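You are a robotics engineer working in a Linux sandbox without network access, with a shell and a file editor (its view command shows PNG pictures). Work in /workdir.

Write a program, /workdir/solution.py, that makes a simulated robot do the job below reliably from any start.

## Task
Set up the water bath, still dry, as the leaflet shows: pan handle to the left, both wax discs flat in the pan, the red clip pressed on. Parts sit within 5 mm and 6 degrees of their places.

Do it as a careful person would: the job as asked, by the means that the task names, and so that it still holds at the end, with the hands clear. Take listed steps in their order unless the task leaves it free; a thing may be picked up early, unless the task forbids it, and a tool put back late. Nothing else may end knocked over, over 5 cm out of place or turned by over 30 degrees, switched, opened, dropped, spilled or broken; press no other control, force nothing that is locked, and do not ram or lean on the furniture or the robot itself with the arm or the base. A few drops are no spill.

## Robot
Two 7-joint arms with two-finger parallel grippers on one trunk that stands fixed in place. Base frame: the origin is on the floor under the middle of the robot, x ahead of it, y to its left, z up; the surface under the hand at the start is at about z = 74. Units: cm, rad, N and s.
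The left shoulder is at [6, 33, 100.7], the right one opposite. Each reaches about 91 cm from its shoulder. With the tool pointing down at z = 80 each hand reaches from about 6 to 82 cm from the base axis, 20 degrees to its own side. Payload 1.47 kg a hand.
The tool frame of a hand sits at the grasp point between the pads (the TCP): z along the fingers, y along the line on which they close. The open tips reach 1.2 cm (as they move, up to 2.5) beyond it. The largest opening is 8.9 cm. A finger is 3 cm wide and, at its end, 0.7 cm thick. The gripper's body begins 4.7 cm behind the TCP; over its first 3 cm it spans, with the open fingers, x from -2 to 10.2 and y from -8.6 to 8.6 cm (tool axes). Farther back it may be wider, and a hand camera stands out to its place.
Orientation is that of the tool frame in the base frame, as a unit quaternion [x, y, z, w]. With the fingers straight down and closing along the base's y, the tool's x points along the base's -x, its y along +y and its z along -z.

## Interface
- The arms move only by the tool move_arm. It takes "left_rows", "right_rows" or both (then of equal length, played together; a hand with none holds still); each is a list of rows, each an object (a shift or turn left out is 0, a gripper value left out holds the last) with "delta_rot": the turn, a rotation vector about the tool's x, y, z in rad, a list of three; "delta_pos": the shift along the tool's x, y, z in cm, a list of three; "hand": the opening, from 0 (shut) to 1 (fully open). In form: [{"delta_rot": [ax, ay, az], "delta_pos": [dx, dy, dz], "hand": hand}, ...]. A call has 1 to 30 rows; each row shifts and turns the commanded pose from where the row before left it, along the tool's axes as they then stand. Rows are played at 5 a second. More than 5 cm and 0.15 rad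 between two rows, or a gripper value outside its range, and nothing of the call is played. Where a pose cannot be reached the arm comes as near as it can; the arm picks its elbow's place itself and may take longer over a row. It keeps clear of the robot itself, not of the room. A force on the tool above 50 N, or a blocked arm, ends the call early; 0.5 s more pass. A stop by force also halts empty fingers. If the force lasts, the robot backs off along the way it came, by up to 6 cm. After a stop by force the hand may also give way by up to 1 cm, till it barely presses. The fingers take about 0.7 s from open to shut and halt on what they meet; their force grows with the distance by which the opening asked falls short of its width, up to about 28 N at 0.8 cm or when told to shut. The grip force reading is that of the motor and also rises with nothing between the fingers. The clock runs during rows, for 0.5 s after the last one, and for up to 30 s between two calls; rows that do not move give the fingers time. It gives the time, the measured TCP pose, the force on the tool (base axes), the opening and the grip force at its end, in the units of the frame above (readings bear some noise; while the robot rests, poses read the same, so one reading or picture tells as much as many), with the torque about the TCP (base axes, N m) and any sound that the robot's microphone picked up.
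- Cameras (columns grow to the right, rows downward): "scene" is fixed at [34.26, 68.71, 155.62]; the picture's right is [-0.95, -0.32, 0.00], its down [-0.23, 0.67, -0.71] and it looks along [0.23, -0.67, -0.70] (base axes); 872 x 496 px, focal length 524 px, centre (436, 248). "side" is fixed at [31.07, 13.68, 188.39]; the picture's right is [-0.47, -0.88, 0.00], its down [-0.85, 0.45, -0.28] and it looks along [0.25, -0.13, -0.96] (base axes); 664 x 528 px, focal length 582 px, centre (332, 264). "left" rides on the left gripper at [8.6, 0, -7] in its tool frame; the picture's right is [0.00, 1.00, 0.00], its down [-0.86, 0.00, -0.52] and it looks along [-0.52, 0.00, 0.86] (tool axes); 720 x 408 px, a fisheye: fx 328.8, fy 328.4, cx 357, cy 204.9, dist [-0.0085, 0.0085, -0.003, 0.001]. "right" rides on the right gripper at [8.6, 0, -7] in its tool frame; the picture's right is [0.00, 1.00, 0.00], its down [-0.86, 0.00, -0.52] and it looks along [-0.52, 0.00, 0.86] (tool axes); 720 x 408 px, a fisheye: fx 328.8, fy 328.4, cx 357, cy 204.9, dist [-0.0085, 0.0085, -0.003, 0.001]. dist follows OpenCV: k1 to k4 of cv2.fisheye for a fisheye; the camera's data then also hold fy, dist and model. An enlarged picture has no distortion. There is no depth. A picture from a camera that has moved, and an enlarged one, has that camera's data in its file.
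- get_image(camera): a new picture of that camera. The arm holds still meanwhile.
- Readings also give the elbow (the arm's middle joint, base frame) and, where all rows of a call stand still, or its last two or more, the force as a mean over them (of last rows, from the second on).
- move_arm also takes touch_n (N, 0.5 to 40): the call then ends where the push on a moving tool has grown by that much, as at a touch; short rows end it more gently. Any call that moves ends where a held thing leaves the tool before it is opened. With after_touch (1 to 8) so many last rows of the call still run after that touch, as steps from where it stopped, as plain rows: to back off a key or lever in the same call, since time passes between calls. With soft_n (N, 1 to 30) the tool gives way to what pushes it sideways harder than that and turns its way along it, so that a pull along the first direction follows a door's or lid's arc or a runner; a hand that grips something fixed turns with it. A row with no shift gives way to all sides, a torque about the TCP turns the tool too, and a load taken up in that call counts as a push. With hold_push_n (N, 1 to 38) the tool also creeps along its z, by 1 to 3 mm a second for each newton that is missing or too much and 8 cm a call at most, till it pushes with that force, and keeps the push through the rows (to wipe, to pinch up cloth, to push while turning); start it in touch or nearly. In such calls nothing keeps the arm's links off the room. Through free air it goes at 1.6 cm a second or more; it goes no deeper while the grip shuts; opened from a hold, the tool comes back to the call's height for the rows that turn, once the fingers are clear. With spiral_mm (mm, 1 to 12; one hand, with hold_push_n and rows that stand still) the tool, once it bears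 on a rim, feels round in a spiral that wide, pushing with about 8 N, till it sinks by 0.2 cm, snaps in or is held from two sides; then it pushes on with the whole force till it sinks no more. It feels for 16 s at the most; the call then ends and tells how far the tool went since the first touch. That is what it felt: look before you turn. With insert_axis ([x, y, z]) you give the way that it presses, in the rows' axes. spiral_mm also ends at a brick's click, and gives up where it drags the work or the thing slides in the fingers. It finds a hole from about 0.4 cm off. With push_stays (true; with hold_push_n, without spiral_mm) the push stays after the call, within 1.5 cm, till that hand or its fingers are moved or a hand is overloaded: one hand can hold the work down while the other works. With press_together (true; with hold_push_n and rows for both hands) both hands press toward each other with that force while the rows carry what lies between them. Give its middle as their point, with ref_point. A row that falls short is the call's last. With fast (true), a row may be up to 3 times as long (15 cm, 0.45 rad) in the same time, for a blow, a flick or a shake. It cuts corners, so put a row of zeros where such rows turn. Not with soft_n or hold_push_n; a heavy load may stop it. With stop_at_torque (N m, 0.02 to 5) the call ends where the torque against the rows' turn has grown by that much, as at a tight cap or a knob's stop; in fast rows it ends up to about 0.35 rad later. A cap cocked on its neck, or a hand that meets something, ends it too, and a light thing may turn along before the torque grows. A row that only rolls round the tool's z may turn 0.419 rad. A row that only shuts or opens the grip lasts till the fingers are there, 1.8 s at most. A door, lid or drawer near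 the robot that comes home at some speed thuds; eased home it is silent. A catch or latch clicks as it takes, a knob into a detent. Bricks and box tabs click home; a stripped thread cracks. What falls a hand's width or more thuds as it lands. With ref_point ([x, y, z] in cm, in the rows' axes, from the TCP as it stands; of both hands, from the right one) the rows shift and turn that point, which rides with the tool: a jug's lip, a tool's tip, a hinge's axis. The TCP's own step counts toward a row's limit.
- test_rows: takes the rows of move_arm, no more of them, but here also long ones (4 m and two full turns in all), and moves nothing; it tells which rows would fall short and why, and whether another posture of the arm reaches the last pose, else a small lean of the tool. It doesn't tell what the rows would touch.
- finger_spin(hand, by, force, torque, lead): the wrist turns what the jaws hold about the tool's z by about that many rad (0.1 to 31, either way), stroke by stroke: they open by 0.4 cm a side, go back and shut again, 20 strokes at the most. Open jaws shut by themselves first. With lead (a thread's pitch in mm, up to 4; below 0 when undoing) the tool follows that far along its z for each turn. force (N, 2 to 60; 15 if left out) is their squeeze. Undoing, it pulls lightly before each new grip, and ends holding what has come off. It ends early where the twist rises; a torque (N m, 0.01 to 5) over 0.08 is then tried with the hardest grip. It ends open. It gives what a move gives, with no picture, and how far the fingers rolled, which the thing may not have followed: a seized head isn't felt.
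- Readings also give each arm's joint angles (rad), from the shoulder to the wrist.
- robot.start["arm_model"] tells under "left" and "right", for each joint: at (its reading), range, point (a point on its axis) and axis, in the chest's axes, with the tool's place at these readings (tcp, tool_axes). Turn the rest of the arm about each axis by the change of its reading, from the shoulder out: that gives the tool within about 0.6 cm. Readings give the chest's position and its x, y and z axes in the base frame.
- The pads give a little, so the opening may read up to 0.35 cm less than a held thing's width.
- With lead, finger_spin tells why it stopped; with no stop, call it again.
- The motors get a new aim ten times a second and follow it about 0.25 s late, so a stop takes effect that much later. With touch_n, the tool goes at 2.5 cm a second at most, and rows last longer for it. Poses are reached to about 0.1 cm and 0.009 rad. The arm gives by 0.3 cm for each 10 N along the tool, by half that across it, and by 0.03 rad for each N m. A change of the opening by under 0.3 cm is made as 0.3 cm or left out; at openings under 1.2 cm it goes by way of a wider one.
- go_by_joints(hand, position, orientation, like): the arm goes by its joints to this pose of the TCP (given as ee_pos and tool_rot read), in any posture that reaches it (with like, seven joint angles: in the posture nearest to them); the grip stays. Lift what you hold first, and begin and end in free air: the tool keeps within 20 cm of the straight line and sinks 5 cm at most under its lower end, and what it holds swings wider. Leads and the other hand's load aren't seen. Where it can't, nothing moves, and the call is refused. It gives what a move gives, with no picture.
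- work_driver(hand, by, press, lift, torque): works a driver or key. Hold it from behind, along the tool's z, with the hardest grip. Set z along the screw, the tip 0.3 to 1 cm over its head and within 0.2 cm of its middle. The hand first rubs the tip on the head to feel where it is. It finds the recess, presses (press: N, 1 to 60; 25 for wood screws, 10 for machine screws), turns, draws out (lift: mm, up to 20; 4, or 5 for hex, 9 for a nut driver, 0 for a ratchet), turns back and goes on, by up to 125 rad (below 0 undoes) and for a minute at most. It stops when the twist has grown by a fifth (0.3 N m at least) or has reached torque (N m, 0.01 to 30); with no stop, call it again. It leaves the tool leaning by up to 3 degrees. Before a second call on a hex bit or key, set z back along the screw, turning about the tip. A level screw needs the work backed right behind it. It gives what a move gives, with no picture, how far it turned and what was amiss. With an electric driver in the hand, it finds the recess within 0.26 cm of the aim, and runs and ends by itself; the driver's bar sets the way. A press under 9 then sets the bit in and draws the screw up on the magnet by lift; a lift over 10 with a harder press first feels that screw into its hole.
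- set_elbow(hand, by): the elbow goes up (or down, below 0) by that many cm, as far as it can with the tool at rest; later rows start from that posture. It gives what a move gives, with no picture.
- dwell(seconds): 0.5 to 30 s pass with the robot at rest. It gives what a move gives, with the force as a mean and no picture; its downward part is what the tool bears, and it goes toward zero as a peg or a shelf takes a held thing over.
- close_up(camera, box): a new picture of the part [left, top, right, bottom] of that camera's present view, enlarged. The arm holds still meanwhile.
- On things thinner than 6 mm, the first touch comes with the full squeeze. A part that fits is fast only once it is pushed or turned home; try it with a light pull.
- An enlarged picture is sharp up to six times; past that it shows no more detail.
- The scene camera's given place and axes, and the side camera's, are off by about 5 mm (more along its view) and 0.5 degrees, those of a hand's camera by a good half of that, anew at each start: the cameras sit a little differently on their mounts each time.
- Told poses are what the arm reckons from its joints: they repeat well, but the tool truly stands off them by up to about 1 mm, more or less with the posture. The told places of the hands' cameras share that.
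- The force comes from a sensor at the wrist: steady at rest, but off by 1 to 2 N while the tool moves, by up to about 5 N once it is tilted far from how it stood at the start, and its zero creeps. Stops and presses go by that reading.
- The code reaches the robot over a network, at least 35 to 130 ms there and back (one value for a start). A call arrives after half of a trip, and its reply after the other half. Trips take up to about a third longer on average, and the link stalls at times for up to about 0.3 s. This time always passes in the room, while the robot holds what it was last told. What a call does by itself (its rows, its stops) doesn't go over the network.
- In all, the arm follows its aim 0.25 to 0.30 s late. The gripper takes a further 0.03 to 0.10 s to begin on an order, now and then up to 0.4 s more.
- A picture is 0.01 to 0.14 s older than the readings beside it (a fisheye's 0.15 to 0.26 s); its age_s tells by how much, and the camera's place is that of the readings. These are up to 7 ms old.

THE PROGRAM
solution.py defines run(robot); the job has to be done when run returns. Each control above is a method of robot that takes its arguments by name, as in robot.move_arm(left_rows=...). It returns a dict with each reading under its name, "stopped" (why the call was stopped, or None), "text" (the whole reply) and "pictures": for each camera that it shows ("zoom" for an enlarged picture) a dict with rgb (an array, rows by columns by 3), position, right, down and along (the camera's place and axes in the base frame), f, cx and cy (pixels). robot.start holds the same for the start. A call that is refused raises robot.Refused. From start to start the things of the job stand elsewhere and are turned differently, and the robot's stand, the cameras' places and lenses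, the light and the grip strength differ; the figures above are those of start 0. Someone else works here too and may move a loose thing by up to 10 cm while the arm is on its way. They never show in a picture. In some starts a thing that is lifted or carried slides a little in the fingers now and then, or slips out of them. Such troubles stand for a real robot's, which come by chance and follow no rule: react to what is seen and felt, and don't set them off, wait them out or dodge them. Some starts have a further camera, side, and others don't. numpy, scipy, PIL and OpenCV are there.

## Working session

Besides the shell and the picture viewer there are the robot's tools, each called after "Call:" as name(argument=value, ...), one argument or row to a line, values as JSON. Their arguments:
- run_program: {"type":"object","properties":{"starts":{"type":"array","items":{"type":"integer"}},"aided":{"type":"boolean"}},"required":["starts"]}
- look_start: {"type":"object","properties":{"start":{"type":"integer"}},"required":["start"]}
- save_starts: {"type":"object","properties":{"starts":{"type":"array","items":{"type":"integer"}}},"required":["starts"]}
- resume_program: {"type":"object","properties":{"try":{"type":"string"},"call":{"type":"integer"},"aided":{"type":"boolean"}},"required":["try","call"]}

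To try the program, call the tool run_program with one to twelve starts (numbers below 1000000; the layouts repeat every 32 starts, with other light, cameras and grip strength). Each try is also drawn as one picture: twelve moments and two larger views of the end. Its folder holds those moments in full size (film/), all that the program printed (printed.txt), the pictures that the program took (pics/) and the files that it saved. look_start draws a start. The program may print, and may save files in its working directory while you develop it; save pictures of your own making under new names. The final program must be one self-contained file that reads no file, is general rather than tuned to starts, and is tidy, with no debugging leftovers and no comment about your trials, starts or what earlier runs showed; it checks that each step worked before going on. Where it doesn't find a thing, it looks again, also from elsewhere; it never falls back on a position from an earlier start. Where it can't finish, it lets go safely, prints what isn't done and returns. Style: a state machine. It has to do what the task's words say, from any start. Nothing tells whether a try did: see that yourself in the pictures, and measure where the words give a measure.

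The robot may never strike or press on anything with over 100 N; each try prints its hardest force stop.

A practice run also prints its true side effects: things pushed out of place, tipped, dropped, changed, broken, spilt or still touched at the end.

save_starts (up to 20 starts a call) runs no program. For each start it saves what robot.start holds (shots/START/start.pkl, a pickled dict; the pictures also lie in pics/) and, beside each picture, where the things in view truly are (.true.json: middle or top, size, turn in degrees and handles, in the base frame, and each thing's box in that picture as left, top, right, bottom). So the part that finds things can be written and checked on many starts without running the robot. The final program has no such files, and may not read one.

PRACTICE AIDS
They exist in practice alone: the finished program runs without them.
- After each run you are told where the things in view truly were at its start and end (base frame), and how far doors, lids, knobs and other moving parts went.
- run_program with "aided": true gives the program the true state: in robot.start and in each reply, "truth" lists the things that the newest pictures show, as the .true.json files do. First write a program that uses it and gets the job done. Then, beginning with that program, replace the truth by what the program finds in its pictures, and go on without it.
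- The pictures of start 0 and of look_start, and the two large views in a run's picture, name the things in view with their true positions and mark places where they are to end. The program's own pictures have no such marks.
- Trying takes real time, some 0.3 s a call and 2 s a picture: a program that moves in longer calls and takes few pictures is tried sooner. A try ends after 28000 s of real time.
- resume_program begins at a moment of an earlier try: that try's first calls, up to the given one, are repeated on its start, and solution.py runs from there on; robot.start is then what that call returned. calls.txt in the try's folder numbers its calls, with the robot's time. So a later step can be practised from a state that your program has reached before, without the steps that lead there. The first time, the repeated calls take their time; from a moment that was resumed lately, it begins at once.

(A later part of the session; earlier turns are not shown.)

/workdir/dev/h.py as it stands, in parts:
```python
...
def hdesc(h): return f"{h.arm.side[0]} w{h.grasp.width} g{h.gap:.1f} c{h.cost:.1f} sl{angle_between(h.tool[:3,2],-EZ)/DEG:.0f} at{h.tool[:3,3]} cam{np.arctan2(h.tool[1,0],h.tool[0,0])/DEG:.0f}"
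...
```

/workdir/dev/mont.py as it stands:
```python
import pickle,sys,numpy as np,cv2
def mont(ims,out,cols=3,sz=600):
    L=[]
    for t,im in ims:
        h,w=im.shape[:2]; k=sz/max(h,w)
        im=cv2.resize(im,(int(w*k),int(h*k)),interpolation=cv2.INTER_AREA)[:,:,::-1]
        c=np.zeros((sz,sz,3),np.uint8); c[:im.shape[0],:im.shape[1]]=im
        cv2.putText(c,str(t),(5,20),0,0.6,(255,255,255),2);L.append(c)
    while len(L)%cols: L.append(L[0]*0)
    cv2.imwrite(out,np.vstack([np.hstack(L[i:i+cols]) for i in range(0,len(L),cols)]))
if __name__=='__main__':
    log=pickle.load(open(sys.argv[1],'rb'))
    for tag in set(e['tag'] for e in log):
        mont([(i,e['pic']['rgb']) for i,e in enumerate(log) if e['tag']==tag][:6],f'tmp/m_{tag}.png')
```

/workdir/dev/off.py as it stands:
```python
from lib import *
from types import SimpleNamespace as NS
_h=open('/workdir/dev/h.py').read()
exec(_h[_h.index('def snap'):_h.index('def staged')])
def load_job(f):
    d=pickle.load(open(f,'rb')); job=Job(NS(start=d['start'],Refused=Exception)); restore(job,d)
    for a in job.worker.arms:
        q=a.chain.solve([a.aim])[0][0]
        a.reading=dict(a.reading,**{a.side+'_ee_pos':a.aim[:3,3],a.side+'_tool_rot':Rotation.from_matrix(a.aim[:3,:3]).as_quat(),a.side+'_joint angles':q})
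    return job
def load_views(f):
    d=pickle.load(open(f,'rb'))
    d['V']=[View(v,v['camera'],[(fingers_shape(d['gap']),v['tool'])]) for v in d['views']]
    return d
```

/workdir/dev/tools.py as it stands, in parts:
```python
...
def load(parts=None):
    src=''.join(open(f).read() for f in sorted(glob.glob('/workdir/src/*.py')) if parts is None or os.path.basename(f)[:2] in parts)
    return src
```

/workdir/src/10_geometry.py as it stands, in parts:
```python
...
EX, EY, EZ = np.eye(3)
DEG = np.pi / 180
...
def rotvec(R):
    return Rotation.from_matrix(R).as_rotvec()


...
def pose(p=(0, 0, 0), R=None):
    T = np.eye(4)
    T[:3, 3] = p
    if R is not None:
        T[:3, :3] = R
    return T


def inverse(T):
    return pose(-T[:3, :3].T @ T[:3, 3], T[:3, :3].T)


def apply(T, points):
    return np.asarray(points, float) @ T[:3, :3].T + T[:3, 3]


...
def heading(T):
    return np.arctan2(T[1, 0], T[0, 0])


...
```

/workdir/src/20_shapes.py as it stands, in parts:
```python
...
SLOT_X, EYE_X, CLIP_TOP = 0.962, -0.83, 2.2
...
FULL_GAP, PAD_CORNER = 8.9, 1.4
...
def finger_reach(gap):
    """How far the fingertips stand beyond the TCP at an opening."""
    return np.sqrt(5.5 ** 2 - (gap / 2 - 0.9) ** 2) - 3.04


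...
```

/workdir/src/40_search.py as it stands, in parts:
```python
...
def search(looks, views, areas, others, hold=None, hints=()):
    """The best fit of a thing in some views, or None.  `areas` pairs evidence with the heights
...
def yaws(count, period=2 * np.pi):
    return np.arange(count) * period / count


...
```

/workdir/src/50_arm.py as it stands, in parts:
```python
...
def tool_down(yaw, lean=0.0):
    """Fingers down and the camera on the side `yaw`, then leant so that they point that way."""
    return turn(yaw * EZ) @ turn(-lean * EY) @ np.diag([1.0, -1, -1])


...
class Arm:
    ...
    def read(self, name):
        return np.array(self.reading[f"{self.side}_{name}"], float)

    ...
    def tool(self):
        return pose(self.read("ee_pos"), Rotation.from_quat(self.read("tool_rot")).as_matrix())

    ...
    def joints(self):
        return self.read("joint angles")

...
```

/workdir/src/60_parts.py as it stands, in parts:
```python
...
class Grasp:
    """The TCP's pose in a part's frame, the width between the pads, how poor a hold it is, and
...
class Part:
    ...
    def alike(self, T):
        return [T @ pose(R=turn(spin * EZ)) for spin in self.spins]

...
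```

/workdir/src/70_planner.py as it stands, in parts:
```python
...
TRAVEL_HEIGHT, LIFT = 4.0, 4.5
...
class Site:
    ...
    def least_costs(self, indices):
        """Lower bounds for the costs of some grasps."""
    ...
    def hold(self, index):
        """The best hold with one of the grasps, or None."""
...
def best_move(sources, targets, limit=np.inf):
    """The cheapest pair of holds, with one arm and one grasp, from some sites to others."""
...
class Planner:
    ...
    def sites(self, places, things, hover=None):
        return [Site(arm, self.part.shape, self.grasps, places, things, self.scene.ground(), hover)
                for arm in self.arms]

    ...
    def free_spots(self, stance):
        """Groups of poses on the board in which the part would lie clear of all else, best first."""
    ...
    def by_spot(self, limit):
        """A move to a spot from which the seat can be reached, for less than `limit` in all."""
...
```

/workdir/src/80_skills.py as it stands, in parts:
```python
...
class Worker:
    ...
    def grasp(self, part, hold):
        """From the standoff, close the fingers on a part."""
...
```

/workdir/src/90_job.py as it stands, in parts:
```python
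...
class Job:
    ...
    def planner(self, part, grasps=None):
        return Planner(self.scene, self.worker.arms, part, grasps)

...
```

```bash
cd /workdir; awk '$1>=422 && $1<=440 {printf "%s pos %.2f %.2f %.2f q %.3f %.3f %.3f %.3f F %.1f %.1f %.1f\n",$1,$3,$4,$5,$6,$7,$8,$9,$(NF-2),$(NF-1),$NF}' runs/036_start1/joints.txt; echo;  awk '$1>=572 && $1<=590 {printf "%s pos %.2f %.2f %.2f F %.1f %.1f %.1f\n",$1,$3,$4,$5,$(NF-2),$(NF-1),$NF}' runs/036_start1/joints.txt; echo; awk '$1>=654 && $1<=666 {printf "%s pos %.2f %.2f %.2f F %.1f %.1f %.1f\n",$1,$3,$4,$5,$(NF-2),$(NF-1),$NF}' runs/036_start1/joints.txt; grep -h snap runs/03*/dev.txt | cut -c1-100 | grep heard
```

```text
422 pos 63.03 2.86 96.72 q 0.717 0.692 -0.064 0.061 F 0.0 0.1 1.2
423 pos 63.05 2.89 96.70 q 0.716 0.692 -0.063 0.061 F -0.2 0.6 2.6
424 pos 63.10 2.81 96.64 q 0.716 0.692 -0.063 0.063 F -0.8 0.7 6.3
425 pos 63.11 2.83 96.63 q 0.716 0.692 -0.062 0.064 F -1.2 0.6 8.6
426 pos 63.04 2.90 96.64 q 0.719 0.690 -0.062 0.059 F -0.7 0.5 11.0
427 pos 63.10 2.74 96.63 q 0.717 0.691 -0.064 0.063 F -0.5 0.3 14.2
428 pos 63.07 2.86 96.66 q 0.715 0.693 -0.064 0.066 F -0.8 0.7 15.9
429 pos 63.07 2.87 96.65 q 0.718 0.691 -0.064 0.061 F -0.8 0.2 19.2
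430 pos 63.10 2.77 96.60 q 0.717 0.691 -0.063 0.063 F -1.0 0.3 21.3
431 pos 63.06 2.85 96.61 q 0.718 0.691 -0.062 0.064 F -0.7 0.2 24.5
432 pos 63.08 2.83 96.60 q 0.717 0.692 -0.062 0.061 F -0.9 0.3 27.0
433 pos 63.09 2.80 96.59 q 0.717 0.692 -0.061 0.062 F -1.6 0.2 30.1
434 pos 63.09 2.83 96.59 q 0.717 0.691 -0.065 0.062 F -0.9 0.0 32.5
435 pos 63.11 2.82 96.59 q 0.717 0.691 -0.065 0.064 F -1.6 -0.1 34.6
436 pos 63.09 2.83 96.58 q 0.717 0.691 -0.063 0.063 F -1.0 -0.8 37.5
437 pos 63.08 2.81 96.57 q 0.717 0.691 -0.062 0.064 F 0.1 -0.5 39.5
438 pos 63.22 2.84 96.68 q 0.715 0.693 -0.063 0.062 F -0.5 0.7 3.3
439 pos 63.07 2.90 96.69 q 0.715 0.693 -0.062 0.063 F 1.0 0.4 2.2
440 pos 63.06 2.87 97.30 q 0.715 0.693 -0.063 0.061 F 0.1 -0.1 0.1

572 pos 63.08 3.19 96.67 F -0.1 0.1 0.8
573 pos 63.11 3.19 96.65 F -0.7 0.7 4.0
574 pos 63.13 3.15 96.65 F -0.9 0.8 6.8
575 pos 63.12 3.16 96.64 F -0.9 0.3 8.8
576 pos 63.12 3.14 96.63 F -0.7 0.5 12.3
577 pos 63.12 3.12 96.62 F -1.0 0.3 14.4
578 pos 63.13 3.17 96.62 F -0.9 -0.5 16.5
579 pos 63.14 3.11 96.60 F -0.8 -0.1 19.2
580 pos 63.12 3.15 96.61 F -1.3 -0.6 22.1
581 pos 63.12 3.14 96.60 F -0.1 -0.6 24.7
582 pos 63.13 3.14 96.60 F -0.7 -0.8 27.4
583 pos 63.14 3.14 96.57 F 0.1 -1.2 30.5
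584 pos 63.15 3.12 96.57 F -0.8 -1.0 32.9
585 pos 63.12 3.10 96.55 F -0.6 -1.4 36.1
586 pos 63.12 3.14 96.55 F -0.1 -2.4 37.9
587 pos 63.13 3.15 96.55 F -0.4 -2.1 40.2
588 pos 63.26 3.16 96.67 F -0.7 0.5 3.0
589 pos 63.07 3.25 96.66 F 0.8 0.6 2.6
590 pos 63.04 3.21 97.32 F -0.3 -0.3 -0.2

654 pos 62.96 3.20 96.47 F 0.1 -0.1 0.8
655 pos 62.98 3.18 96.47 F -0.2 0.0 3.0
656 pos 63.01 3.11 96.46 F -1.0 0.1 6.4
657 pos 62.99 3.15 96.46 F -0.8 0.0 7.9
658 pos 63.00 3.14 96.45 F -0.5 -0.7 11.4
659 pos 62.99 3.14 96.44 F -0.3 -0.6 13.5
660 pos 63.00 3.14 96.43 F -0.7 -0.7 15.4
661 pos 63.00 3.12 96.42 F -0.4 -1.4 19.2
662 pos 63.01 3.10 96.41 F -0.7 -1.8 21.5
663 pos 62.99 3.17 96.33 F -1.3 -2.3 23.9
664 pos 62.95 3.21 96.41 F 0.0 -0.2 0.1
665 pos 62.90 3.12 97.29 F -0.2 0.0 -0.1
   #350 move_arm stop:  ['heard: snap'] [-2.3 -3.3 26. ]
   #396 move_arm stop:  ['heard: snap'] [ 0.8 -7.3 31.2]
   #663 move_arm stop:  ['heard: snap'] [-1.3 -2.3 23.9]
   #329 move_arm stop:  ['heard: snap'] [-1.3 -1.8 36.6]
   #595 move_arm stop:  ['heard: snap'] [-3.1 -5.3 21.3]
   #370 move_arm stop:  ['heard: snap'] [-2.2 -1.9 16.2]
   #387 move_arm stop:  ['heard: snap'] [-0.5 -6.3 28.2]
```

```bash
cd /workdir; cat > tmp/p1.py <<'E'
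import sys; sys.path.insert(0,'dev')
from off import *
import glob,re
for d in sorted(glob.glob('runs/03[0-6]_start*')):
    try: L=open(d+'/dev.txt').read().split('\n')
    except: continue
    J={int(l.split()[0]):l.split() for l in open(d+'/joints.txt') if l[0]!=' '}
    for i,l in enumerate(L):
        if ' PRESS ' in l:
            n=int(l.split()[0][1:]); f=glob.glob(f'{d}/s{n:03d}_PRESS.pkl')[0]
            s=pickle.load(open(f,'rb')); clip=s['parts'][7][0]; pan=s['parts'][4][0]
            m=int(re.search(r'#(\d+)',L[i+1])[1]); 
            if m not in J: continue
            w=J[m]; T=pose(np.array(w[2:5],float),Rotation.from_quat(np.array(w[5:9],float)).as_matrix())
            C=pose(clip[:3,3],pan[:3,:3]); rel=inverse(C)@T
            tip=apply(rel,[(s_*1.4,0,finger_reach(0)) for s_ in (-1,1)])
            print(d[5:],n,'tips',tip.ravel().round(2),'z',rel[:3,2].round(2),'clip in pan',(inverse(pan)@clip)[:3,3].round(2),(rotvec((inverse(pan)@clip)[:3,:3])/DEG).round(1),L[i+2][:100].split('stop:')[-1][-60:])
E
python3 tmp/p1.py
```

```text
030_start0 338 tips [ 2.39  0.04  2.15 -0.41  0.02  2.15] z [-0.  0. -1.] clip in pan [ 3.64 -0.01  8.78] [0.  0.  0.1]   ['heard: snap'] [-2.3 -3.3 26. ]Traceback (most recent call last):
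  File "/workdir/tmp/p1.py", line 12, in <module>
    m=int(re.search(r'#(\d+)',L[i+1])[1]);
          ~~~~~~~~~~~~~~~~~~~~~~~~~~~^^^
TypeError: 'NoneType' object is not subscriptable
```

```bash
cd /workdir; sed -i "s/            m=int(re.search(r'#(\\\\d+)',L\[i+1\])\[1\]); /            m=re.search(r'#(\\\\d+)',L[i+1]); m=m and int(m[1])/" tmp/p1.py; python3 tmp/p1.py
```

```text
030_start0 338 tips [ 2.39  0.04  2.15 -0.41  0.02  2.15] z [-0.  0. -1.] clip in pan [ 3.64 -0.01  8.78] [0.  0.  0.1]   ['heard: snap'] [-2.3 -3.3 26. ]
030_start3 379 tips [ 1.98 -0.09  2.31 -0.78 -0.09  2.79] z [-0.17  0.   -0.99] clip in pan [ 3.65 -0.05  8.67] [ 2.1 -2.3  0.2]   ['heard: snap'] [ 0.8 -7.3 31.2]
036_start1 419 tips [2.76 0.02 2.69 0.   0.03 2.2 ] z [ 0.18 -0.   -0.98] clip in pan [3.7  0.05 8.81] [0.  0.  0.2] (left hand): the arm was blocked; the commanded pose is now 
036_start1 569 tips [-0.04  0.02  2.22  2.72  0.04  2.7 ] z [ 0.17  0.   -0.98] clip in pan [ 3.68 -0.01  8.66] [ 1.6 -1.9  1.2] (left hand): the arm was blocked; the commanded pose is now 
036_start1 651 tips [-0.52 -0.04  2.19  2.28 -0.03  2.19] z [ 0. -0. -1.] clip in pan [ 3.74 -0.04  8.77] [ 1.  -3.1  0.4]   ['heard: snap'] [-1.3 -2.3 23.9]
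036_start2 311 tips [2.96 0.07 3.18 0.32 0.07 2.24] z [ 0.34  0.   -0.94] clip in pan [ 3.72 -0.1   8.87] [-2.6 -2.7 -0.4]   ['heard: snap'] [-1.3 -1.8 36.6]
036_start4 583 tips [ 1.99  0.06  2.12 -0.77  0.06  2.6 ] z [-0.17  0.   -0.99] clip in pan [ 3.7  -0.01  8.79] [ 0.  0. -1.]   ['heard: snap'] [-3.1 -5.3 21.3]
036_start7 361 tips [ 2.36  0.03  2.27 -0.44  0.01  2.27] z [-0. -0. -1.] clip in pan [3.7  0.02 8.73] [ 2.4 -2.8  0. ]   ['heard: snap'] [-2.2 -1.9 16.2]
036_start8 373 tips [ 1.96  0.06  2.07 -0.8   0.05  2.57] z [-0.18  0.   -0.98] clip in pan [ 3.58 -0.02  8.78] [ 0.  -0.  -0.2]   ['heard: snap'] [-0.5 -6.3 28.2]
```

```bash
cd /workdir; cp -r src tmp/src_bak3; grep -n "therm" runs/036_start1/dev.txt | head -8 | cut -c1-200; grep -n "therm" runs/036_start2/dev.txt | head -24| cut -c1-200;  grep -n "therm" runs/036_start4/dev.txt | head -8| cut -c1-200; ls runs/036_start1 | grep -i plan
```

```text
27:#86 t178 w183 cpu30 CHECK thermometer
28:  #95 inspect thermometer 0.8 [0.78 0.81] 336 d [-0.27  0.18  0.03  0.13 -0.03 -0.14] at [73.04 14.79 77.32] tilt 90.7 hd 158.5
29:#95 t200 w198 cpu31 PLAN thermometer
30:#95 t200 w200 cpu34 CHOOSE thermometer
95:#243 t459 w421 cpu57 CHECK thermometer
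96:  #250 inspect thermometer 0.81 [0.82 0.8 ] 341 d [ 0.1   0.09  0.13 -0.26  0.05  0.01] at [73.05 14.81 77.41] tilt 90.6 hd 166.4
97:#250 t478 w432 cpu57 PLAN thermometer
98:#250 t478 w436 cpu61 CHOOSE thermometer
7:#37 t58 w61 cpu13 CHECK thermometer
8:  #46 inspect thermometer 0.8 [0.83 0.78] 306 d [ 0.    0.07 -0.08  0.2   0.27 -0.2 ] at [77.01 25.03 77.25] tilt 90.3 hd 65.2
9:#46 t82 w77 cpu14 PLAN thermometer
10:#46 t82 w82 cpu18 CHOOSE thermometer
133:#361 t631 w572 cpu55 CHECK thermometer
134:  #368 inspect thermometer 0.77 [0.77 0.77] 331 d [-0.23 -0.3  -0.09 -0.16 -0.22  0.22] at [76.78 24.73 77.16] tilt 90.0 hd 54.5
135:#368 t647 w580 cpu55 PLAN thermometer
136:  !! Trouble('the thermometer cannot be grasped where it lies') [(array([ 0.1 ,  0.55, -0.01,  1.46, -0.03,  0.82,  0.12]), array([74.7 , 27.03, 94.34]))]
137:#368 t647 w587 cpu61 RECOVER thermometer
138:#369 t654 w590 cpu61 SURVEY thermometer
140:#388 t679 w607 cpu63 REVIEW thermometer
145:#415 t720 w632 cpu66 CHOOSE thermometer
146:#415 t720 w632 cpu66 CHECK thermometer
147:  #424 inspect thermometer 0.76 [0.76 0.76] 331 d [ 0.02  0.02 -0.14  0.7   0.91 -0.21] at [76.78 24.72 77.11] tilt 90.9 hd 58.4
148:#424 t742 w643 cpu66 PLAN thermometer
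150:#424 t742 w645 cpu69 PICK thermometer
151:  #428 glance thermometer 0.76 [0.76] 170 d [ 0.02 -0.01  0.    0.   -0.    0.12] at [76.8  24.71 77.11] tilt 90.9 hd 58.5
152:  #435 measure_grip thermometer 0.74 [0.74] 150 d [-0.01  0.    0.06 -0.    0.14 -0.42] at [76.02 23.6  86.06] tilt 90.6 hd 55.9
153:#435 t762 w659 cpu69 SET_DOWN thermometer
155:#442 t782 w678 cpu70 CHOOSE thermometer
156:#442 t782 w678 cpu70 CHECK thermometer
157:  #448 inspect thermometer 0.81 [0.79 0.83] 337 d [ 0.24 -0.13 -0.05 -0.28  0.    0.58] at [71.21 31.04 77.18] tilt 90.6 hd -98.2
158:#448 t792 w684 cpu70 PLAN thermometer
160:#448 t792 w684 cpu71 PICK thermometer
47:#136 t270 w262 cpu53 CHECK thermometer
48:  #143 inspect thermometer 0.75 [0.75 0.75] 338 d [ 0.1  -0.05 -0.04  0.08 -0.    1.15] at [77.26  1.88 77.2 ] tilt 90.6 hd 179.1
49:#143 t283 w272 cpu54 PLAN thermometer
50:#143 t283 w273 cpu55 CHOOSE thermometer
192:#497 t921 w772 cpu101 CHECK thermometer
193:  #504 inspect thermometer 0.78 [0.75 0.81] 322 d [-0.01 -0.08 -0.06 -0.68  0.15  0.28] at [77.25  1.84 77.16] tilt 90.6 hd -21.0
194:#504 t933 w779 cpu102 PLAN thermometer
195:#504 t933 w780 cpu103 CHOOSE thermometer
s045_PLAN.pkl
s068_PLAN.pkl
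s095_PLAN.pkl
s101_PLAN.pkl
s136_PLAN.pkl
s176_PLAN.pkl
s212_PLAN.pkl
s250_PLAN.pkl
s257_PLAN.pkl
s296_PLAN.pkl
s329_PLAN.pkl
s361_PLAN.pkl
s561_PLAN.pkl
s643_PLAN.pkl
s700_PLAN.pkl
```

```bash
cd /workdir; ls runs/036_start1 | grep -v -e '^s[0-9]' -e '^v[0-9]'; ls runs/036_start1/film; ls dev shots
```

```text
calls.txt
dev.txt
film
film.png
joints.txt
pics
printed.txt
solution.py
00_0s.png
01_47s.png
02_105s.png
03_150s.png
04_214s.png
05_300s.png
06_379s.png
07_533s.png
08_739s.png
09_913s.png
10_1072s.png
11_1221s.png
dev:
b.py
ba.py
ba0.py
ba1.py
base.py
build.py
ed.py
h.py
lib.py
models0.py
mont.py
off.py
ortho.py
rec.py
s.py
t1.py
t10.py
t11.py
t12.py
t13.py
t2.py
t3.py
t4.py
t5.py
t6.py
t7.py
t8.py
t9.py
tools.py
x1.py
x2.py
x3.py
x_survey.py

shots:
0
1
10
11
2
3
4
5
6
7
8
9
```

View /workdir/runs/036_start1/film/11_1221s.png

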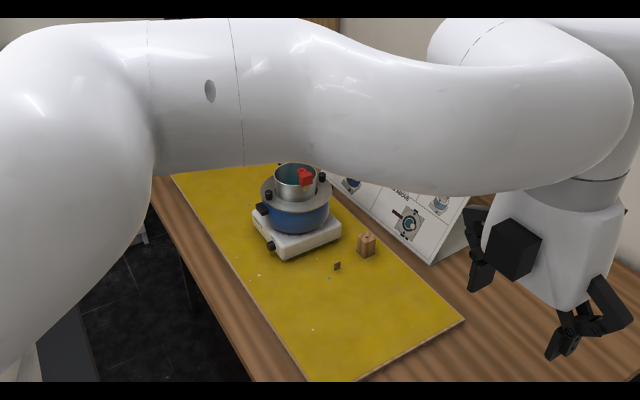

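```bash
cd /workdir; cat > tmp/p2.py <<'E'
import sys,time; sys.path.insert(0,'dev')
from off import *
for f in ['runs/036_start1/s095_PLAN.pkl','runs/036_start2/s046_PLAN.pkl','runs/036_start4/s143_PLAN.pkl']:
    job=load_job(f); sc=job.scene; p=sc.thermometer
    W=inverse(sc.warmer.pose)
    print(f,'warmer',sc.warmer.pose[:3,3].round(1),round(heading(sc.warmer.pose)/DEG),'therm',(W@p.pose)[:3,3].round(2),'axis',(W@p.pose)[:3,2].round(2), 'leaf',(W@sc.leaflet[1])[:3,3].round(1), round(heading(W@sc.leaflet[1])/DEG))
    pl=job.planner(p)
    for site in pl.sites([p.pose],pl.now):
        idx=np.arange(len(p.grasps)); c=site.least_costs(idx)
        H=[(site.hold(i),i) for i in idx[np.isfinite(c)]]
        print(site.arm.side,'reach',np.isfinite(c).sum(),'holds',sum(h is not None for h,i in H))
        for h,i in sorted([x for x in H if x[0]],key=lambda x:x[0].cost)[:8]: print('   ',hdesc(h),h.grasp.cost,h.grasp.seats)
    t=time.time(); m=pl.by_spot(np.inf); print('by_spot',m and m.cost,time.time()-t)
E
python3 tmp/p2.py
```

```text
runs/036_start1/s095_PLAN.pkl warmer [63.   7.9 75.3] -90 therm [-6.89 10.01  2.  ] axis [ 0.98 -0.21 -0.01] leaf [ 2.2 18.6 -1.3] 2
left reach 51 holds 4
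    l w0.28 g1.9 c0.3 sl11 at[73.336 17.373 78.639] cam-102 1.5 False
    l w0.28 g1.9 c0.3 sl11 at[73.336 17.373 78.639] cam78 1.5 False
    l w0.28 g1.9 c0.3 sl22 at[73.397 17.966 78.975] cam-106 1.9 False
    l w0.28 g1.9 c0.3 sl22 at[73.397 17.966 78.975] cam74 1.9 False
right reach 27 holds 0
by_spot None 2.1431174278259277
runs/036_start2/s046_PLAN.pkl warmer [67.9  7.9 75.3] -90 therm [-17.08   9.06   1.98] axis [ 0.61  0.79 -0.01] leaf [-7.6 21.3 -1.2] 9
left reach 39 holds 15
    l w0.28 g1.9 c0.3 sl16 at[74.728 26.317 78.519] cam-38 1.5 False
    l w0.28 g1.9 c0.4 sl31 at[74.537 26.07  78.381] cam-38 1.5 False
    l w0.28 g1.9 c0.4 sl20 at[74.456 26.94  78.909] cam-38 1.9 False
    l w0.28 g1.9 c0.5 sl20 at[74.456 26.94  78.909] cam142 1.9 False
    l w0.28 g1.9 c0.6 sl24 at[74.715 27.278 78.863] cam-33 1.9 False
    l w0.28 g1.9 c0.6 sl24 at[74.715 27.278 78.863] cam147 1.9 False
    l w0.28 g1.9 c0.6 sl1 at[74.933 26.584 78.572] cam-38 1.5 False
    l w0.28 g1.9 c0.8 sl46 at[74.374 25.86  78.166] cam-38 1.5 False
right reach 0 holds 0
by_spot None 5.052734613418579
runs/036_start4/s143_PLAN.pkl warmer [62.9  3.1 75.4] -90 therm [ 1.32 14.34  1.79] axis [-0.98  0.21 -0.01] leaf [-0.1 21.7 -1.3] 0
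left reach 32 holds 0
right reach 21 holds 2
    r w0.28 g1.9 c1.1 sl23 at[76.277 -1.159 78.84 ] cam-98 1.9 False
    r w0.28 g1.9 c1.1 sl23 at[76.277 -1.159 78.84 ] cam82 1.9 False
by_spot None 1.4167146682739258
```

```bash
cd /workdir; cat > tmp/p3.py <<'E'
import sys,time; sys.path.insert(0,'dev')
from off import *
for f in ['runs/036_start1/s095_PLAN.pkl','runs/036_start2/s046_PLAN.pkl','runs/036_start4/s143_PLAN.pkl']:
    job=load_job(f); sc=job.scene; p=sc.thermometer
    W=inverse(sc.warmer.pose); print(f)
    pl=job.planner(p); idx=np.arange(len(p.grasps))
    for site in pl.seats:
        c=site.least_costs(idx)
        H=[(site.hold(i),i) for i in idx[np.isfinite(c)] if i<12]
        print(site.arm.side,'seat reach',np.isfinite(c).sum(),'holds',sum(h is not None for h,i in H))
        for h,i in sorted([x for x in H if x[0]],key=lambda x:x[0].cost)[:8]: print('   ',i,hdesc(h),round(h.grasp.cost,1))
    sources=pl.sites([p.pose],pl.now)
    for places in pl.free_spots(p.looks.stances[0])[:12]:
        o=[]
        for place in places:
            first=best_move(sources,pl.sites([place],pl.now,LIFT)); second=best_move(pl.sites([place],pl.then),pl.seats)
            o.append(f"{first.cost if first else -1:.1f}/{second.cost if second else -1:.1f}")
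        print((W@places[0])[:3,3].round(1),*o)
E
python3 tmp/p3.py
```

```text
runs/036_start1/s095_PLAN.pkl
left seat reach 240 holds 9
    10 l w3.78 g4.5 c0.2 sl35 at[63.351  6.216 96.243] cam-105 4.1
    11 l w3.78 g4.5 c0.2 sl35 at[63.351  6.216 96.243] cam75 1.1
    8 l w3.78 g4.5 c0.4 sl45 at[63.392  6.37  96.084] cam-105 3.9
    9 l w3.78 g4.5 c0.4 sl45 at[63.392  6.37  96.084] cam75 0.9
    7 l w3.78 g4.5 c0.7 sl55 at[63.412  6.446 95.845] cam75 0.7
    6 l w3.78 g4.5 c0.7 sl55 at[63.412  6.446 95.845] cam-105 3.7
    5 l w3.78 g4.5 c1.2 sl65 at[63.411  6.442 95.576] cam75 0.5
    4 l w3.78 g4.5 c1.2 sl65 at[63.411  6.442 95.576] cam-105 3.5
right seat reach 240 holds 10
    10 r w3.78 g4.5 c0.2 sl35 at[63.041  3.844 96.243] cam90 4.1
    11 r w3.78 g4.5 c0.2 sl35 at[63.041  3.844 96.243] cam-90 1.1
    8 r w3.78 g4.5 c0.4 sl45 at[63.041  3.685 96.084] cam90 3.9
    9 r w3.78 g4.5 c0.4 sl45 at[63.041  3.685 96.084] cam-90 0.9
    6 r w3.78 g4.5 c0.7 sl55 at[63.415  3.656 95.845] cam105 3.7
    7 r w3.78 g4.5 c0.7 sl55 at[63.415  3.656 95.845] cam-75 0.7
    4 r w3.78 g4.5 c1.3 sl65 at[63.413  3.66  95.575] cam105 3.5
    5 r w3.78 g4.5 c1.3 sl65 at[63.413  3.66  95.575] cam-75 0.5
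[-8.8 11.   1.9] -1.0/-1.0 -1.0/1.7 -1.0/2.4 -1.0/-1.0
[-12.   10.2   1.9] -1.0/-1.0 -1.0/2.3 -1.0/-1.0
[23.2 -5.   1.9] -1.0/1.6 -1.0/1.8 -1.0/3.5 -1.0/3.5 -1.0/2.4 -1.0/1.6 -1.0/1.9 -1.0/2.3
[-12.8  11.    1.9] -1.0/-1.0 -1.0/1.9 -1.0/2.1 -1.0/-1.0
[27.2 -1.   1.9] -1.0/1.6 -1.0/2.0 -1.0/5.7 -1.0/3.3 -1.0/2.4 -1.0/1.6 -1.0/1.8 -1.0/2.6
[-4.8 11.   1.9] -1.0/-1.0 -1.0/1.7
[-12.    6.2   1.9] -1.0/-1.0 -1.0/-1.0
[19.2 -5.   1.9] -1.0/1.6 -1.0/1.7 -1.0/-1.0 -1.0/2.3 -1.0/1.6
[23.2 -1.   1.9] -1.0/1.6 -1.0/1.9 -1.0/6.0 -1.0/1.6 -1.0/1.9 -1.0/2.8
[ -4.8 -13.    1.9] -1.0/-1.0 -1.0/2.9 -1.0/1.6
[ 3.2 11.   1.9] -1.0/-1.0 -1.0/-1.0
[  3.2 -13.    1.9] -1.0/2.6 -1.0/1.9
runs/036_start2/s046_PLAN.pkl
left seat reach 240 holds 9
    10 l w3.78 g4.5 c0.2 sl35 at[67.945  6.31  96.191] cam-90 4.1
    11 l w3.78 g4.5 c0.2 sl35 at[67.945  6.31  96.191] cam90 1.1
    8 l w3.78 g4.5 c0.4 sl45 at[67.945  6.469 96.032] cam-90 3.9
    9 l w3.78 g4.5 c0.4 sl45 at[67.945  6.469 96.032] cam90 0.9
    6 l w3.78 g4.5 c0.8 sl55 at[67.945  6.548 95.793] cam-90 3.7
    7 l w3.78 g4.5 c0.8 sl55 at[67.571  6.499 95.793] cam105 0.7
    4 l w3.78 g4.5 c1.3 sl65 at[67.945  6.543 95.524] cam-90 3.5
    5 l w3.78 g4.5 c1.4 sl65 at[67.572  6.494 95.524] cam105 0.5
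right seat reach 240 holds 10
    10 r w3.78 g4.5 c0.2 sl35 at[67.633  3.938 96.191] cam75 4.1
    11 r w3.78 g4.5 c0.2 sl35 at[67.633  3.938 96.191] cam-105 1.1
    8 r w3.78 g4.5 c0.4 sl45 at[67.591  3.784 96.032] cam75 3.9
    9 r w3.78 g4.5 c0.4 sl45 at[67.591  3.784 96.032] cam-105 0.9
    6 r w3.78 g4.5 c0.8 sl55 at[67.945  3.659 95.793] cam90 3.7
    7 r w3.78 g4.5 c0.8 sl55 at[67.945  3.659 95.793] cam-90 0.7
    4 r w3.78 g4.5 c1.3 sl65 at[67.945  3.664 95.524] cam90 3.5
    5 r w3.78 g4.5 c1.3 sl65 at[67.945  3.664 95.524] cam-90 0.5
[-12.8   7.    1.9] -1.0/-1.0 -1.0/-1.0 -1.0/-1.0 -1.0/-1.0 -1.0/2.3 -1.0/2.2 -1.0/-1.0 -1.0/-1.0
[-12.8   3.    1.9] -1.0/-1.0 -1.0/-1.0 -1.0/-1.0 -1.0/-1.0 -1.0/1.7 -1.0/2.3 -1.0/-1.0 -1.0/-1.0
[-16.8   7.    1.9] -1.0/-1.0 -1.0/-1.0 -1.0/-1.0 -1.0/-1.0 -1.0/-1.0 -1.0/-1.0
[-12.8  11.    1.9] -1.0/-1.0 -1.0/-1.0 -1.0/2.1 -1.0/-1.0
[-16.8  -1.    1.9] -1.0/-1.0 -1.0/-1.0 -1.0/-1.0 -1.0/5.7 -1.0/1.7 -1.0/2.1 -1.0/-1.0 -1.0/2.6
[-16.8   3.    1.9] -1.0/-1.0 -1.0/-1.0 -1.0/-1.0 -1.0/2.1 -1.0/-1.0 -1.0/-1.0
[-20.8  -5.    1.9] -1.0/-1.0 -1.0/-1.0 -1.0/5.6 -1.0/2.6 -1.0/1.7 -1.0/2.1 -1.0/-1.0 -1.0/2.0
[-20.8  -9.    1.9] -1.0/2.0 -1.0/-1.0 -1.0/5.0 -1.0/2.4 -1.0/1.7 -1.0/2.2 -1.0/-1.0 -1.0/2.1
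[-12.   10.2   1.9] -1.0/-1.0 -1.0/2.3 -1.0/-1.0
[-16.8  11.    1.9] -1.0/-1.0 -1.0/-1.0 -1.0/2.0 -1.0/-1.0
[-8.8 11.   1.9] -1.0/-1.0 -1.0/-1.0 -1.0/2.4 -1.0/-1.0
[-12.8  -1.    1.9] -1.0/-1.0 -1.0/-1.0 -1.0/5.7 -1.0/1.7
runs/036_start4/s143_PLAN.pkl
left seat reach 240 holds 9
    10 l w3.78 g4.5 c0.2 sl35 at[62.922  1.486 96.321] cam-90 4.1
    11 l w3.78 g4.5 c0.2 sl35 at[62.922  1.486 96.321] cam90 1.1
    8 l w3.78 g4.5 c0.4 sl45 at[63.275  1.601 96.162] cam-105 3.9
    9 l w3.78 g4.5 c0.4 sl45 at[63.275  1.601 96.162] cam75 0.9
    7 l w3.78 g4.5 c0.7 sl55 at[63.295  1.677 95.923] cam75 0.7
    6 l w3.78 g4.5 c0.7 sl55 at[63.295  1.677 95.923] cam-105 3.7
    5 l w3.78 g4.5 c1.3 sl65 at[63.294  1.672 95.654] cam75 0.5
    4 l w3.78 g4.5 c1.3 sl65 at[63.294  1.672 95.654] cam-105 3.5
right seat reach 240 holds 10
    10 r w3.78 g4.5 c0.2 sl35 at[62.935 -0.927 96.321] cam90 4.1
    11 r w3.78 g4.5 c0.2 sl35 at[62.935 -0.927 96.321] cam-90 1.1
    8 r w3.78 g4.5 c0.4 sl45 at[61.958  1.24  96.162] cam-45 3.9
    9 r w3.78 g4.5 c0.4 sl45 at[61.958  1.24  96.162] cam135 0.9
    7 r w3.78 g4.5 c0.7 sl55 at[63.31  -1.114 95.923] cam-75 0.7
    6 r w3.78 g4.5 c0.7 sl55 at[63.31  -1.114 95.923] cam105 3.7
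    4 r w3.78 g4.5 c1.3 sl65 at[63.309 -1.109 95.654] cam105 3.5
    5 r w3.78 g4.5 c1.3 sl65 at[63.309 -1.109 95.654] cam-75 0.5
[-12.   10.2   1.9] -1.0/-1.0 -1.0/2.6 -1.0/-1.0
[-24.8  -9.    1.9] -1.0/1.8 -1.0/2.6 -1.0/4.6 -1.0/2.3 -1.0/1.7 -1.0/2.2 -1.0/2.3 -1.0/2.0
[-8.8 11.   1.9] -1.0/-1.0 -1.0/1.6 -1.0/2.6 -1.0/-1.0
[ 3.2 11.   1.9] -1.0/-1.0 -1.0/-1.0
[-20.8  -9.    1.9] -1.0/1.8 -1.0/-1.0 -1.0/4.6 -1.0/2.2 -1.0/1.7 -1.0/2.3 -1.0/1.6 -1.0/1.8
[-4.8 11.   1.9] -1.0/-1.0 -1.0/1.7
[-13.7   9.3   1.9] -1.0/-1.0 -1.0/-1.0 -1.0/2.9 -1.0/-1.0
[-0.8 11.   1.9] -1.0/-1.0 -1.0/-1.0
[19.2 -9.   1.9] -1.0/1.6 -1.0/1.9 -1.0/3.3 -1.0/1.6 -1.0/1.9
[ 7.2 11.   1.9] -1.0/-1.0 -1.0/-1.0
[  3.2 -13.    1.9] -1.0/2.5 -1.0/2.0
[22.3 -6.7  1.9] -1.0/2.0 -1.0/4.8 -1.0/3.4 -1.0/2.4 -1.0/1.7 -1.0/1.7
```

```bash
cd /workdir; sed -n 5,46p runs/036_start4/dev.txt | cut -c1-210; awk '$1>=44 && $1<=56 {printf "%s pos %.2f %.2f %.2f gap %.2f F %.1f %.1f %.1f\n",$1,$3,$4,$5,$(NF-3),$(NF-2),$(NF-1),$NF}' runs/036_start4/joints.txt;  awk '$1>=83 && $1<=93 {printf "%s pos %.2f %.2f %.2f gap %.2f F %.1f %.1f %.1f\n",$1,$3,$4,$5,$(NF-3),$(NF-2),$(NF-1),$NF}' runs/036_start4/joints.txt
```

```text
#35 t61 w68 cpu15 REVIEW 
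#35 t61 w68 cpu15 CHOOSE 
#35 t61 w69 cpu16 CHECK lower wax disc
  #42 inspect lower wax disc 0.81 [0.8  0.82] 255 d [-0.01 -0.03 -0.03  0.   -0.    0.  ] at [65.52 16.7  75.36] tilt 0.0 hd 0.0
#42 t80 w82 cpu16 PLAN lower wax disc
  plan False 0.0 l w5.18 g6.8 c0.0 sl0 at[65.52 16.7  77.96] cam90 -> l w5.18 g5.9 c0.0 sl0 at[57.83 19.1  78.  ] cam0
#42 t80 w89 cpu21 PICK lower wax disc
  #45 glance lower wax disc 0.77 [0.77] 127 d [ 0.01  0.   -0.    0.    0.    0.  ] at [65.53 16.7  75.36] tilt 0.0 hd 0.0
  #52 measure_grip lower wax disc 0.79 [0.79] 111 d [ 0.06 -0.01 -0.09 -0.38 -0.22  0.  ] at [65.56 16.65 79.75] tilt 0.5 hd 0.3
#52 t98 w104 cpu22 SET_DOWN lower wax disc
   #53 move_arm stop: stopped in row 5 (left hand): the held thing left the tool; the commanded pose is now the measured one [] [-0.2 -0.1 -0.1]
  !! Trouble('the left arm stopped: stopped in row 5 (left hand): the held thing left the tool; the commanded pose is now the measured one') [(array([ 0.31,  0.55, -0.05,  1.71,  0.04,  0.88,  1.27]), array([62
#53 t101 w106 cpu22 RECOVER lower wax disc
#55 t104 w108 cpu22 SURVEY lower wax disc
  leaf True cal [(np.True_, array([ 0.11, -0.19, -0.28,  0.11,  0.01, -0.  ])), (np.True_, array([ 0.29,  0.13,  0.23,  0.12, -0.02,  0.04]))] []
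#74 t130 w136 cpu30 REVIEW lower wax disc
#74 t130 w136 cpu30 CHOOSE lower wax disc
#74 t130 w136 cpu30 CHECK lower wax disc
  #81 inspect lower wax disc 0.83 [0.81 0.85] 255 d [ 0.15 -0.02 -0.05 -0.   -0.   -0.  ] at [64.26 17.27 75.35] tilt 0.0 hd -179.9
#81 t154 w152 cpu31 PLAN lower wax disc
  plan False 0.0 l w5.18 g6.8 c0.0 sl0 at[64.26 17.27 77.95] cam-90 -> l w5.18 g5.9 c0.0 sl0 at[57.83 19.1  78.  ] cam0
#81 t154 w158 cpu37 PICK lower wax disc
  #84 glance lower wax disc 0.75 [0.75] 127 d [-0.01 -0.   -0.   -0.    0.   -0.  ] at [64.25 17.27 75.35] tilt 0.0 hd -179.9
  #91 measure_grip lower wax disc 0.8 [0.8] 115 d [ 0.06 -0.01 -0.11 -0.5   0.1  -0.  ] at [64.26 17.3  79.79] tilt 0.2 hd 179.9
#91 t176 w174 cpu37 SET_DOWN lower wax disc
   #92 move_arm stop: stopped in row 7 (left hand): the held thing left the tool; the commanded pose is now the measured one [] [0.1 0.  0.1]
  !! Trouble('the left arm stopped: stopped in row 7 (left hand): the held thing left the tool; the commanded pose is now the measured one') [(array([ 0.15,  0.5 ,  0.12,  1.79, -0.07,  0.85, -0.53]), array([61
#92 t179 w176 cpu38 RECOVER lower wax disc
#94 t182 w178 cpu38 SURVEY lower wax disc
  leaf True cal [(np.True_, array([ 0.11, -0.19, -0.28,  0.11,  0.01, -0.  ])), (np.True_, array([ 0.29,  0.13,  0.23,  0.12, -0.02,  0.04]))] []
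#113 t207 w204 cpu45 REVIEW lower wax disc
#113 t207 w204 cpu45 CHOOSE lower wax disc
#113 t207 w205 cpu46 CHECK lower wax disc
  #120 inspect lower wax disc 0.83 [0.81 0.85] 255 d [ 0.15 -0.03 -0.07 -0.   -0.   -0.  ] at [62.48 17.68 75.33] tilt 0.0 hd 90.3
#120 t231 w219 cpu46 PLAN lower wax disc
  plan False 0.0 l w5.18 g6.8 c0.0 sl0 at[62.48 17.68 77.93] cam-135 -> l w5.18 g5.9 c0.0 sl0 at[57.83 19.1  78.  ] cam45
#120 t231 w224 cpu52 PICK lower wax disc
  #124 glance lower wax disc 0.77 [0.77] 127 d [ 0.03  0.05 -0.   -0.    0.   -0.  ] at [62.51 17.73 75.33] tilt 0.0 hd 90.3
  #131 measure_grip lower wax disc 0.83 [0.83] 115 d [-0.06  0.   -0.07 -0.05  0.47  0.  ] at [62.49 17.7  79.74] tilt 0.0 hd 90.7
#131 t255 w244 cpu52 SET_DOWN lower wax disc
   #134 move_arm stop: stopped in row 12 (left hand): touch [] [0.  0.3 0.3]
#136 t270 w261 cpu52 CHOOSE lower wax disc
46 pos 65.57 16.69 82.39 gap 6.75 F 0.0 -0.1 0.0
47 pos 65.51 16.67 78.76 gap 6.75 F 0.1 -0.1 -0.3
48 pos 65.51 16.69 77.93 gap 6.75 F 0.1 0.1 0.0
49 pos 65.52 16.68 77.97 gap 5.12 F 0.5 -0.2 0.4
50 pos 65.47 16.67 82.46 gap 5.12 F 0.0 0.1 -0.5
53 pos 62.84 17.55 82.46 gap 4.17 F -0.2 -0.1 -0.1
54 pos 62.85 17.55 82.47 gap 4.17 F 0.0 -0.3 -0.1
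55 pos 62.76 17.54 92.45 gap 4.17 F -0.2 0.0 -0.3
56 pos 61.04 39.98 115.07 gap 8.88 F 0.3 -0.3 0.3
85 pos 64.31 17.31 82.44 gap 6.80 F 0.1 -0.2 -0.2
86 pos 64.25 17.29 78.74 gap 6.80 F 0.0 -0.3 -0.1
87 pos 64.27 17.29 78.02 gap 6.80 F 0.2 -0.4 0.0
88 pos 64.28 17.28 78.03 gap 5.15 F 0.2 -0.4 0.3
89 pos 64.23 17.25 82.52 gap 5.15 F 0.0 -0.1 -0.7
92 pos 61.31 18.18 82.58 gap 4.20 F 0.1 0.0 0.1
93 pos 61.31 18.18 82.56 gap 4.20 F 0.1 -0.2 0.1
```

```bash
cd /workdir; cat > tmp/e1.py <<'E'
import sys; sys.path.insert(0,'dev'); from ed import sub
# grasps
sub('60','''def pinches(point, across, down, width, bite, leans, spins=(0,), cost=0.0, slide=1.0, seats=True):
    """Grasps that close along `across` on a point, with the pads' lowest corner `bite` past it.
    They lean about the closing line, slide towards that corner, and spin about the part's z."""''',
'''def pinches(point, across, down, width, bite, leans, spins=(0,), cost=0.0, slide=1.0, seats=True):
    """Grasps that close along `across` on a point, with the pads' lowest corner `bite` past it.
    They lean about the closing line, slide towards that corner, and spin about the part's z."""''')
sub('60','''THERMOMETER_GRASPS = (pinches((0, 0, 0.61), EY, -EX, 3.78, 1.3, (0, -15, -25, -35, -45, -55), yaws(24), slide=0.6)
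                      + pinches((0, 0, -2.6), EY, -EX, 0.28, 1.1, either_way(20), yaws(24), 1.5, 0, seats=False))
for dial_grasp in THERMOMETER_GRASPS:
    dial_grasp.cost += 3 * (dial_grasp.seats and dial_grasp.tool[2, 0] > 0)
CLIP_TOUCHES = pinches((SLOT_X, 0, CLIP_TOP), EY, -EZ, 0, -0.5, either_way(10, 20))
DISC_TOUCHES = pinches((0, 0, 1.6), EY, -EZ, 0, -0.5, either_way(5), yaws(12, np.pi), slide=0)
''','''DIAL_GRASPS = pinches((0, 0, 0.61), EY, -EX, 3.78, 1.3, (0, -15, -25, -35, -45, -55), yaws(24), slide=0.6)
THERMOMETER_GRASPS = ([grasp for grasp in DIAL_GRASPS if grasp.tool[2, 0] < 1e-6]
                      + pinches((0, 0, -2.6), EY, -EX, 0.28, 1.1, either_way(20, 45), yaws(24), 1.5, 0, seats=False))
CLIP_TOUCHES = touches((SLOT_X, 0, CLIP_TOP), either_way(12, 24))
DISC_TOUCHES = touches((0, 0, 1.6), [0])
''')
sub('60','''def either_way(*leans):''','''def touches(point, leans):
    """Poses of the shut fingertips, with their face or their lowest corner just over a point."""
    grasps = []
    for yaw, lean in itertools.product(yaws(12), leans):
        R = tool_down(yaw, lean * DEG)
        tip = (-np.sign(lean) * (PAD_CORNER - 0.1), 0, finger_reach(0))
        grasps.append(Grasp(pose(point + 0.5 * EZ - R @ tip, R), 0, abs(lean) / 10))
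    return grasps


def either_way(*leans):''')
sub('70','''                first = best_move(sources, self.sites([place], self.now, LIFT), limit)
                second = first and best_move(self.sites([place], self.then), self.seats, limit - first.cost)
                if second:
                    best, limit = first, first.cost + second.cost''','''                second = best_move(self.sites([place], self.then), self.seats, limit)
                first = second and best_move(sources, self.sites(self.part.alike(place), self.now, LIFT),
                                             limit - second.cost)
                if first:
                    best, limit = first, first.cost + second.cost''')
E
python3 tmp/e1.py; cat dev/lib.py dev/tools.py | head -40; cat > tmp/p4.py <<'E'
import sys,time; sys.path.insert(0,'dev')
from off import *
for g in CLIP_TOUCHES[:5]: print(apply(g.tool,[(s*1.3,0,finger_reach(0)) for s in(-1,1)]).round(2).ravel())
for f in ['runs/036_start1/s095_PLAN.pkl','runs/036_start1/s700_PLAN.pkl','runs/036_start2/s046_PLAN.pkl','runs/036_start4/s143_PLAN.pkl','runs/036_start4/s042_PLAN.pkl']:
    job=load_job(f); sc=job.scene; p=job.part
    W=inverse(sc.warmer.pose)
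    pl=job.planner(p)
    t=time.time(); m=pl.by_spot(np.inf); print(p.name,'by_spot',m and (m.cost,hdesc(m.pick),hdesc(m.put)),time.time()-t)
E
python3 tmp/p4.py
```

```text
import sys; sys.path.insert(0,'/workdir/dev')
from tools import *
from mont import mont
import time,json
exec(load())
np.set_printoptions(precision=3,suppress=True,linewidth=170)
def told(p): return pose(p['position'],Rotation.from_matrix(np.array([p['right'],p['down'],p['along']]).T).as_matrix())
def mkview(e,err=None):
    T=told(e['pic']); return View(e['pic'],T@(np.eye(4) if err is None else err[e['cam']]),[(fingers_shape(e['state'][e['cam']+'_finger_gap']),T@inverse(CAMERA_MOUNT))])
def overlay(v,items,others=(),crop=True,out=600,pad=30):
    px=[]
    for sh,T in items:
        i=visible_edges(sh,T,v,others); px.append(project_edges(sh.edges[i],T,v)[1])
    px=np.vstack(px)
    lo,hi=(px.min(0)-pad,px.max(0)+pad) if crop and len(px) else (np.zeros(2),v.size)
    k=out/max(hi-lo); M=np.array([[k,0,-k*lo[0]],[0,k,-k*lo[1]]])
    im=cv2.warpAffine(v.rgb,M,(out,out),flags=cv2.INTER_CUBIC); im=np.clip(im*1.3,0,255).astype(np.uint8)
    for u in (px-lo)*k: cv2.circle(im,(int(u[0]*16),int(u[1]*16)),16,(0,255,0),-1,cv2.LINE_AA,4)
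    return im
def vec(T): return np.r_[T[:3,3],rotvec(T[:3,:3])/DEG]
def calib(e):
    v=mkview(e); sh,T=v.covers.pop(); 
    f=fit_shape(sh,T,[v],blur=(.3,.2,.1,.05,.03,.02,.015),hold=np.diag([10,10,10,4e4,4e4,4e4]))
    return inverse(v.camera)@T@inverse(f.pose)@v.camera,f
def survey(k,run='008'):
    log=pickle.load(open(f'/workdir/runs/{run}_start{k}/log.pkl','rb'))
    err={e['cam']:calib(e)[0] for e in log if e['tag']=='fingers'}
    truth={(t['name'],tuple(t['centre'])):t for e in log for t in e['truth'] or []}
    tr={}
    for (n,c),t in truth.items():
        if not any(np.linalg.norm(np.subtract(c,u['centre']))<1 for u in tr.get(n,[])): tr.setdefault(n,[]).append(t)
    return [mkview(e,err) for e in log if e['tag']=='survey'],[mkview(e,err) for e in log if e['tag']=='leaflet'],tr
import sys,glob,pickle,os
def load(parts=None):
    src=''.join(open(f).read() for f in sorted(glob.glob('/workdir/src/*.py')) if parts is None or os.path.basename(f)[:2] in parts)
    return src
[-0.34  0.    2.7   2.26  0.    2.7 ]
[-1.58  0.    3.24  0.96  0.    2.7 ]
[0.96 0.   2.7  3.51 0.   3.24]
[-1.41  0.    3.76  0.96  0.    2.7 ]
[0.96 0.   2.7  3.34 0.   3.76]
thermometer by_spot (np.float64(3.4267678418020826), 'l w0.28 g1.9 c0.6 sl45 at[73.611 18.939 78.939] cam-112', 'l w0.28 g1.0 c0.5 sl47 at[ 58.467 -11.108  78.754] cam-75') 3.956002712249756
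thermometer by_spot (np.float64(3.25834595979273), 'l w0.28 g1.9 c0.4 sl46 at[73.476 18.948 78.862] cam63', 'l w0.28 g1.0 c0.4 sl47 at[62.365 28.914 78.754] cam31') 5.581690311431885
thermometer by_spot None 14.527439832687378
thermometer by_spot (np.float64(4.535710542455218), 'r w0.28 g1.9 c1.5 sl44 at[76.487 -2.22  78.835] cam75', 'r w0.28 g1.0 c0.7 sl45 at[53.772 30.073 78.887] cam90') 2.5835506916046143
lower wax disc by_spot (np.float64(1.4338547312148653e-15), 'l w5.18 g6.8 c0.0 sl0 at[65.518 16.697 77.956] cam90', 'l w5.18 g5.9 c0.0 sl0 at[57.83  19.096 77.998] cam-45') 6.180186748504639
```

```bash
cd /workdir; cat > tmp/e2.py <<'E'
import sys; sys.path.insert(0,'dev'); from ed import sub
sub('60','pinches((0, 0, -2.6), EY, -EX, 0.28,','pinches((0, 0, -3.0), EY, -EX, 0.28,')
E
python3 tmp/e2.py; python3 tmp/p4.py | tail -5
```

```text
thermometer by_spot (np.float64(1.8445897072636663), 'l w0.28 g1.9 c0.3 sl11 at[73.418 17.765 78.644] cam-102', 'l w0.28 g1.0 c0.0 sl15 at[73.687 20.094 78.479] cam90') 2.369842767715454
thermometer by_spot (np.float64(2.2111488434048074), 'l w0.28 g1.9 c0.7 sl1 at[73.635 17.7   78.616] cam78', 'l w0.28 g1.0 c0.0 sl0 at[69.949 28.111 78.524] cam-90') 3.0901553630828857
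thermometer by_spot (np.float64(1.9041829917979054), 'l w0.28 g1.9 c0.4 sl31 at[74.22  26.313 78.383] cam-38', 'l w0.28 g1.0 c0.0 sl0 at[70.945 24.136 78.472] cam90') 2.3806087970733643
thermometer by_spot (np.float64(3.460170544695051), 'r w0.28 g1.1 c1.0 sl23 at[76.194 -1.55  78.845] cam82', 'r w0.28 g1.0 c0.6 sl25 at[53.345 30.666 78.88 ] cam96') 2.37540864944458
lower wax disc by_spot (np.float64(1.4338547312148653e-15), 'l w5.18 g6.8 c0.0 sl0 at[65.518 16.697 77.956] cam90', 'l w5.18 g5.9 c0.0 sl0 at[57.83  19.096 77.998] cam-45') 6.00542688369751
```

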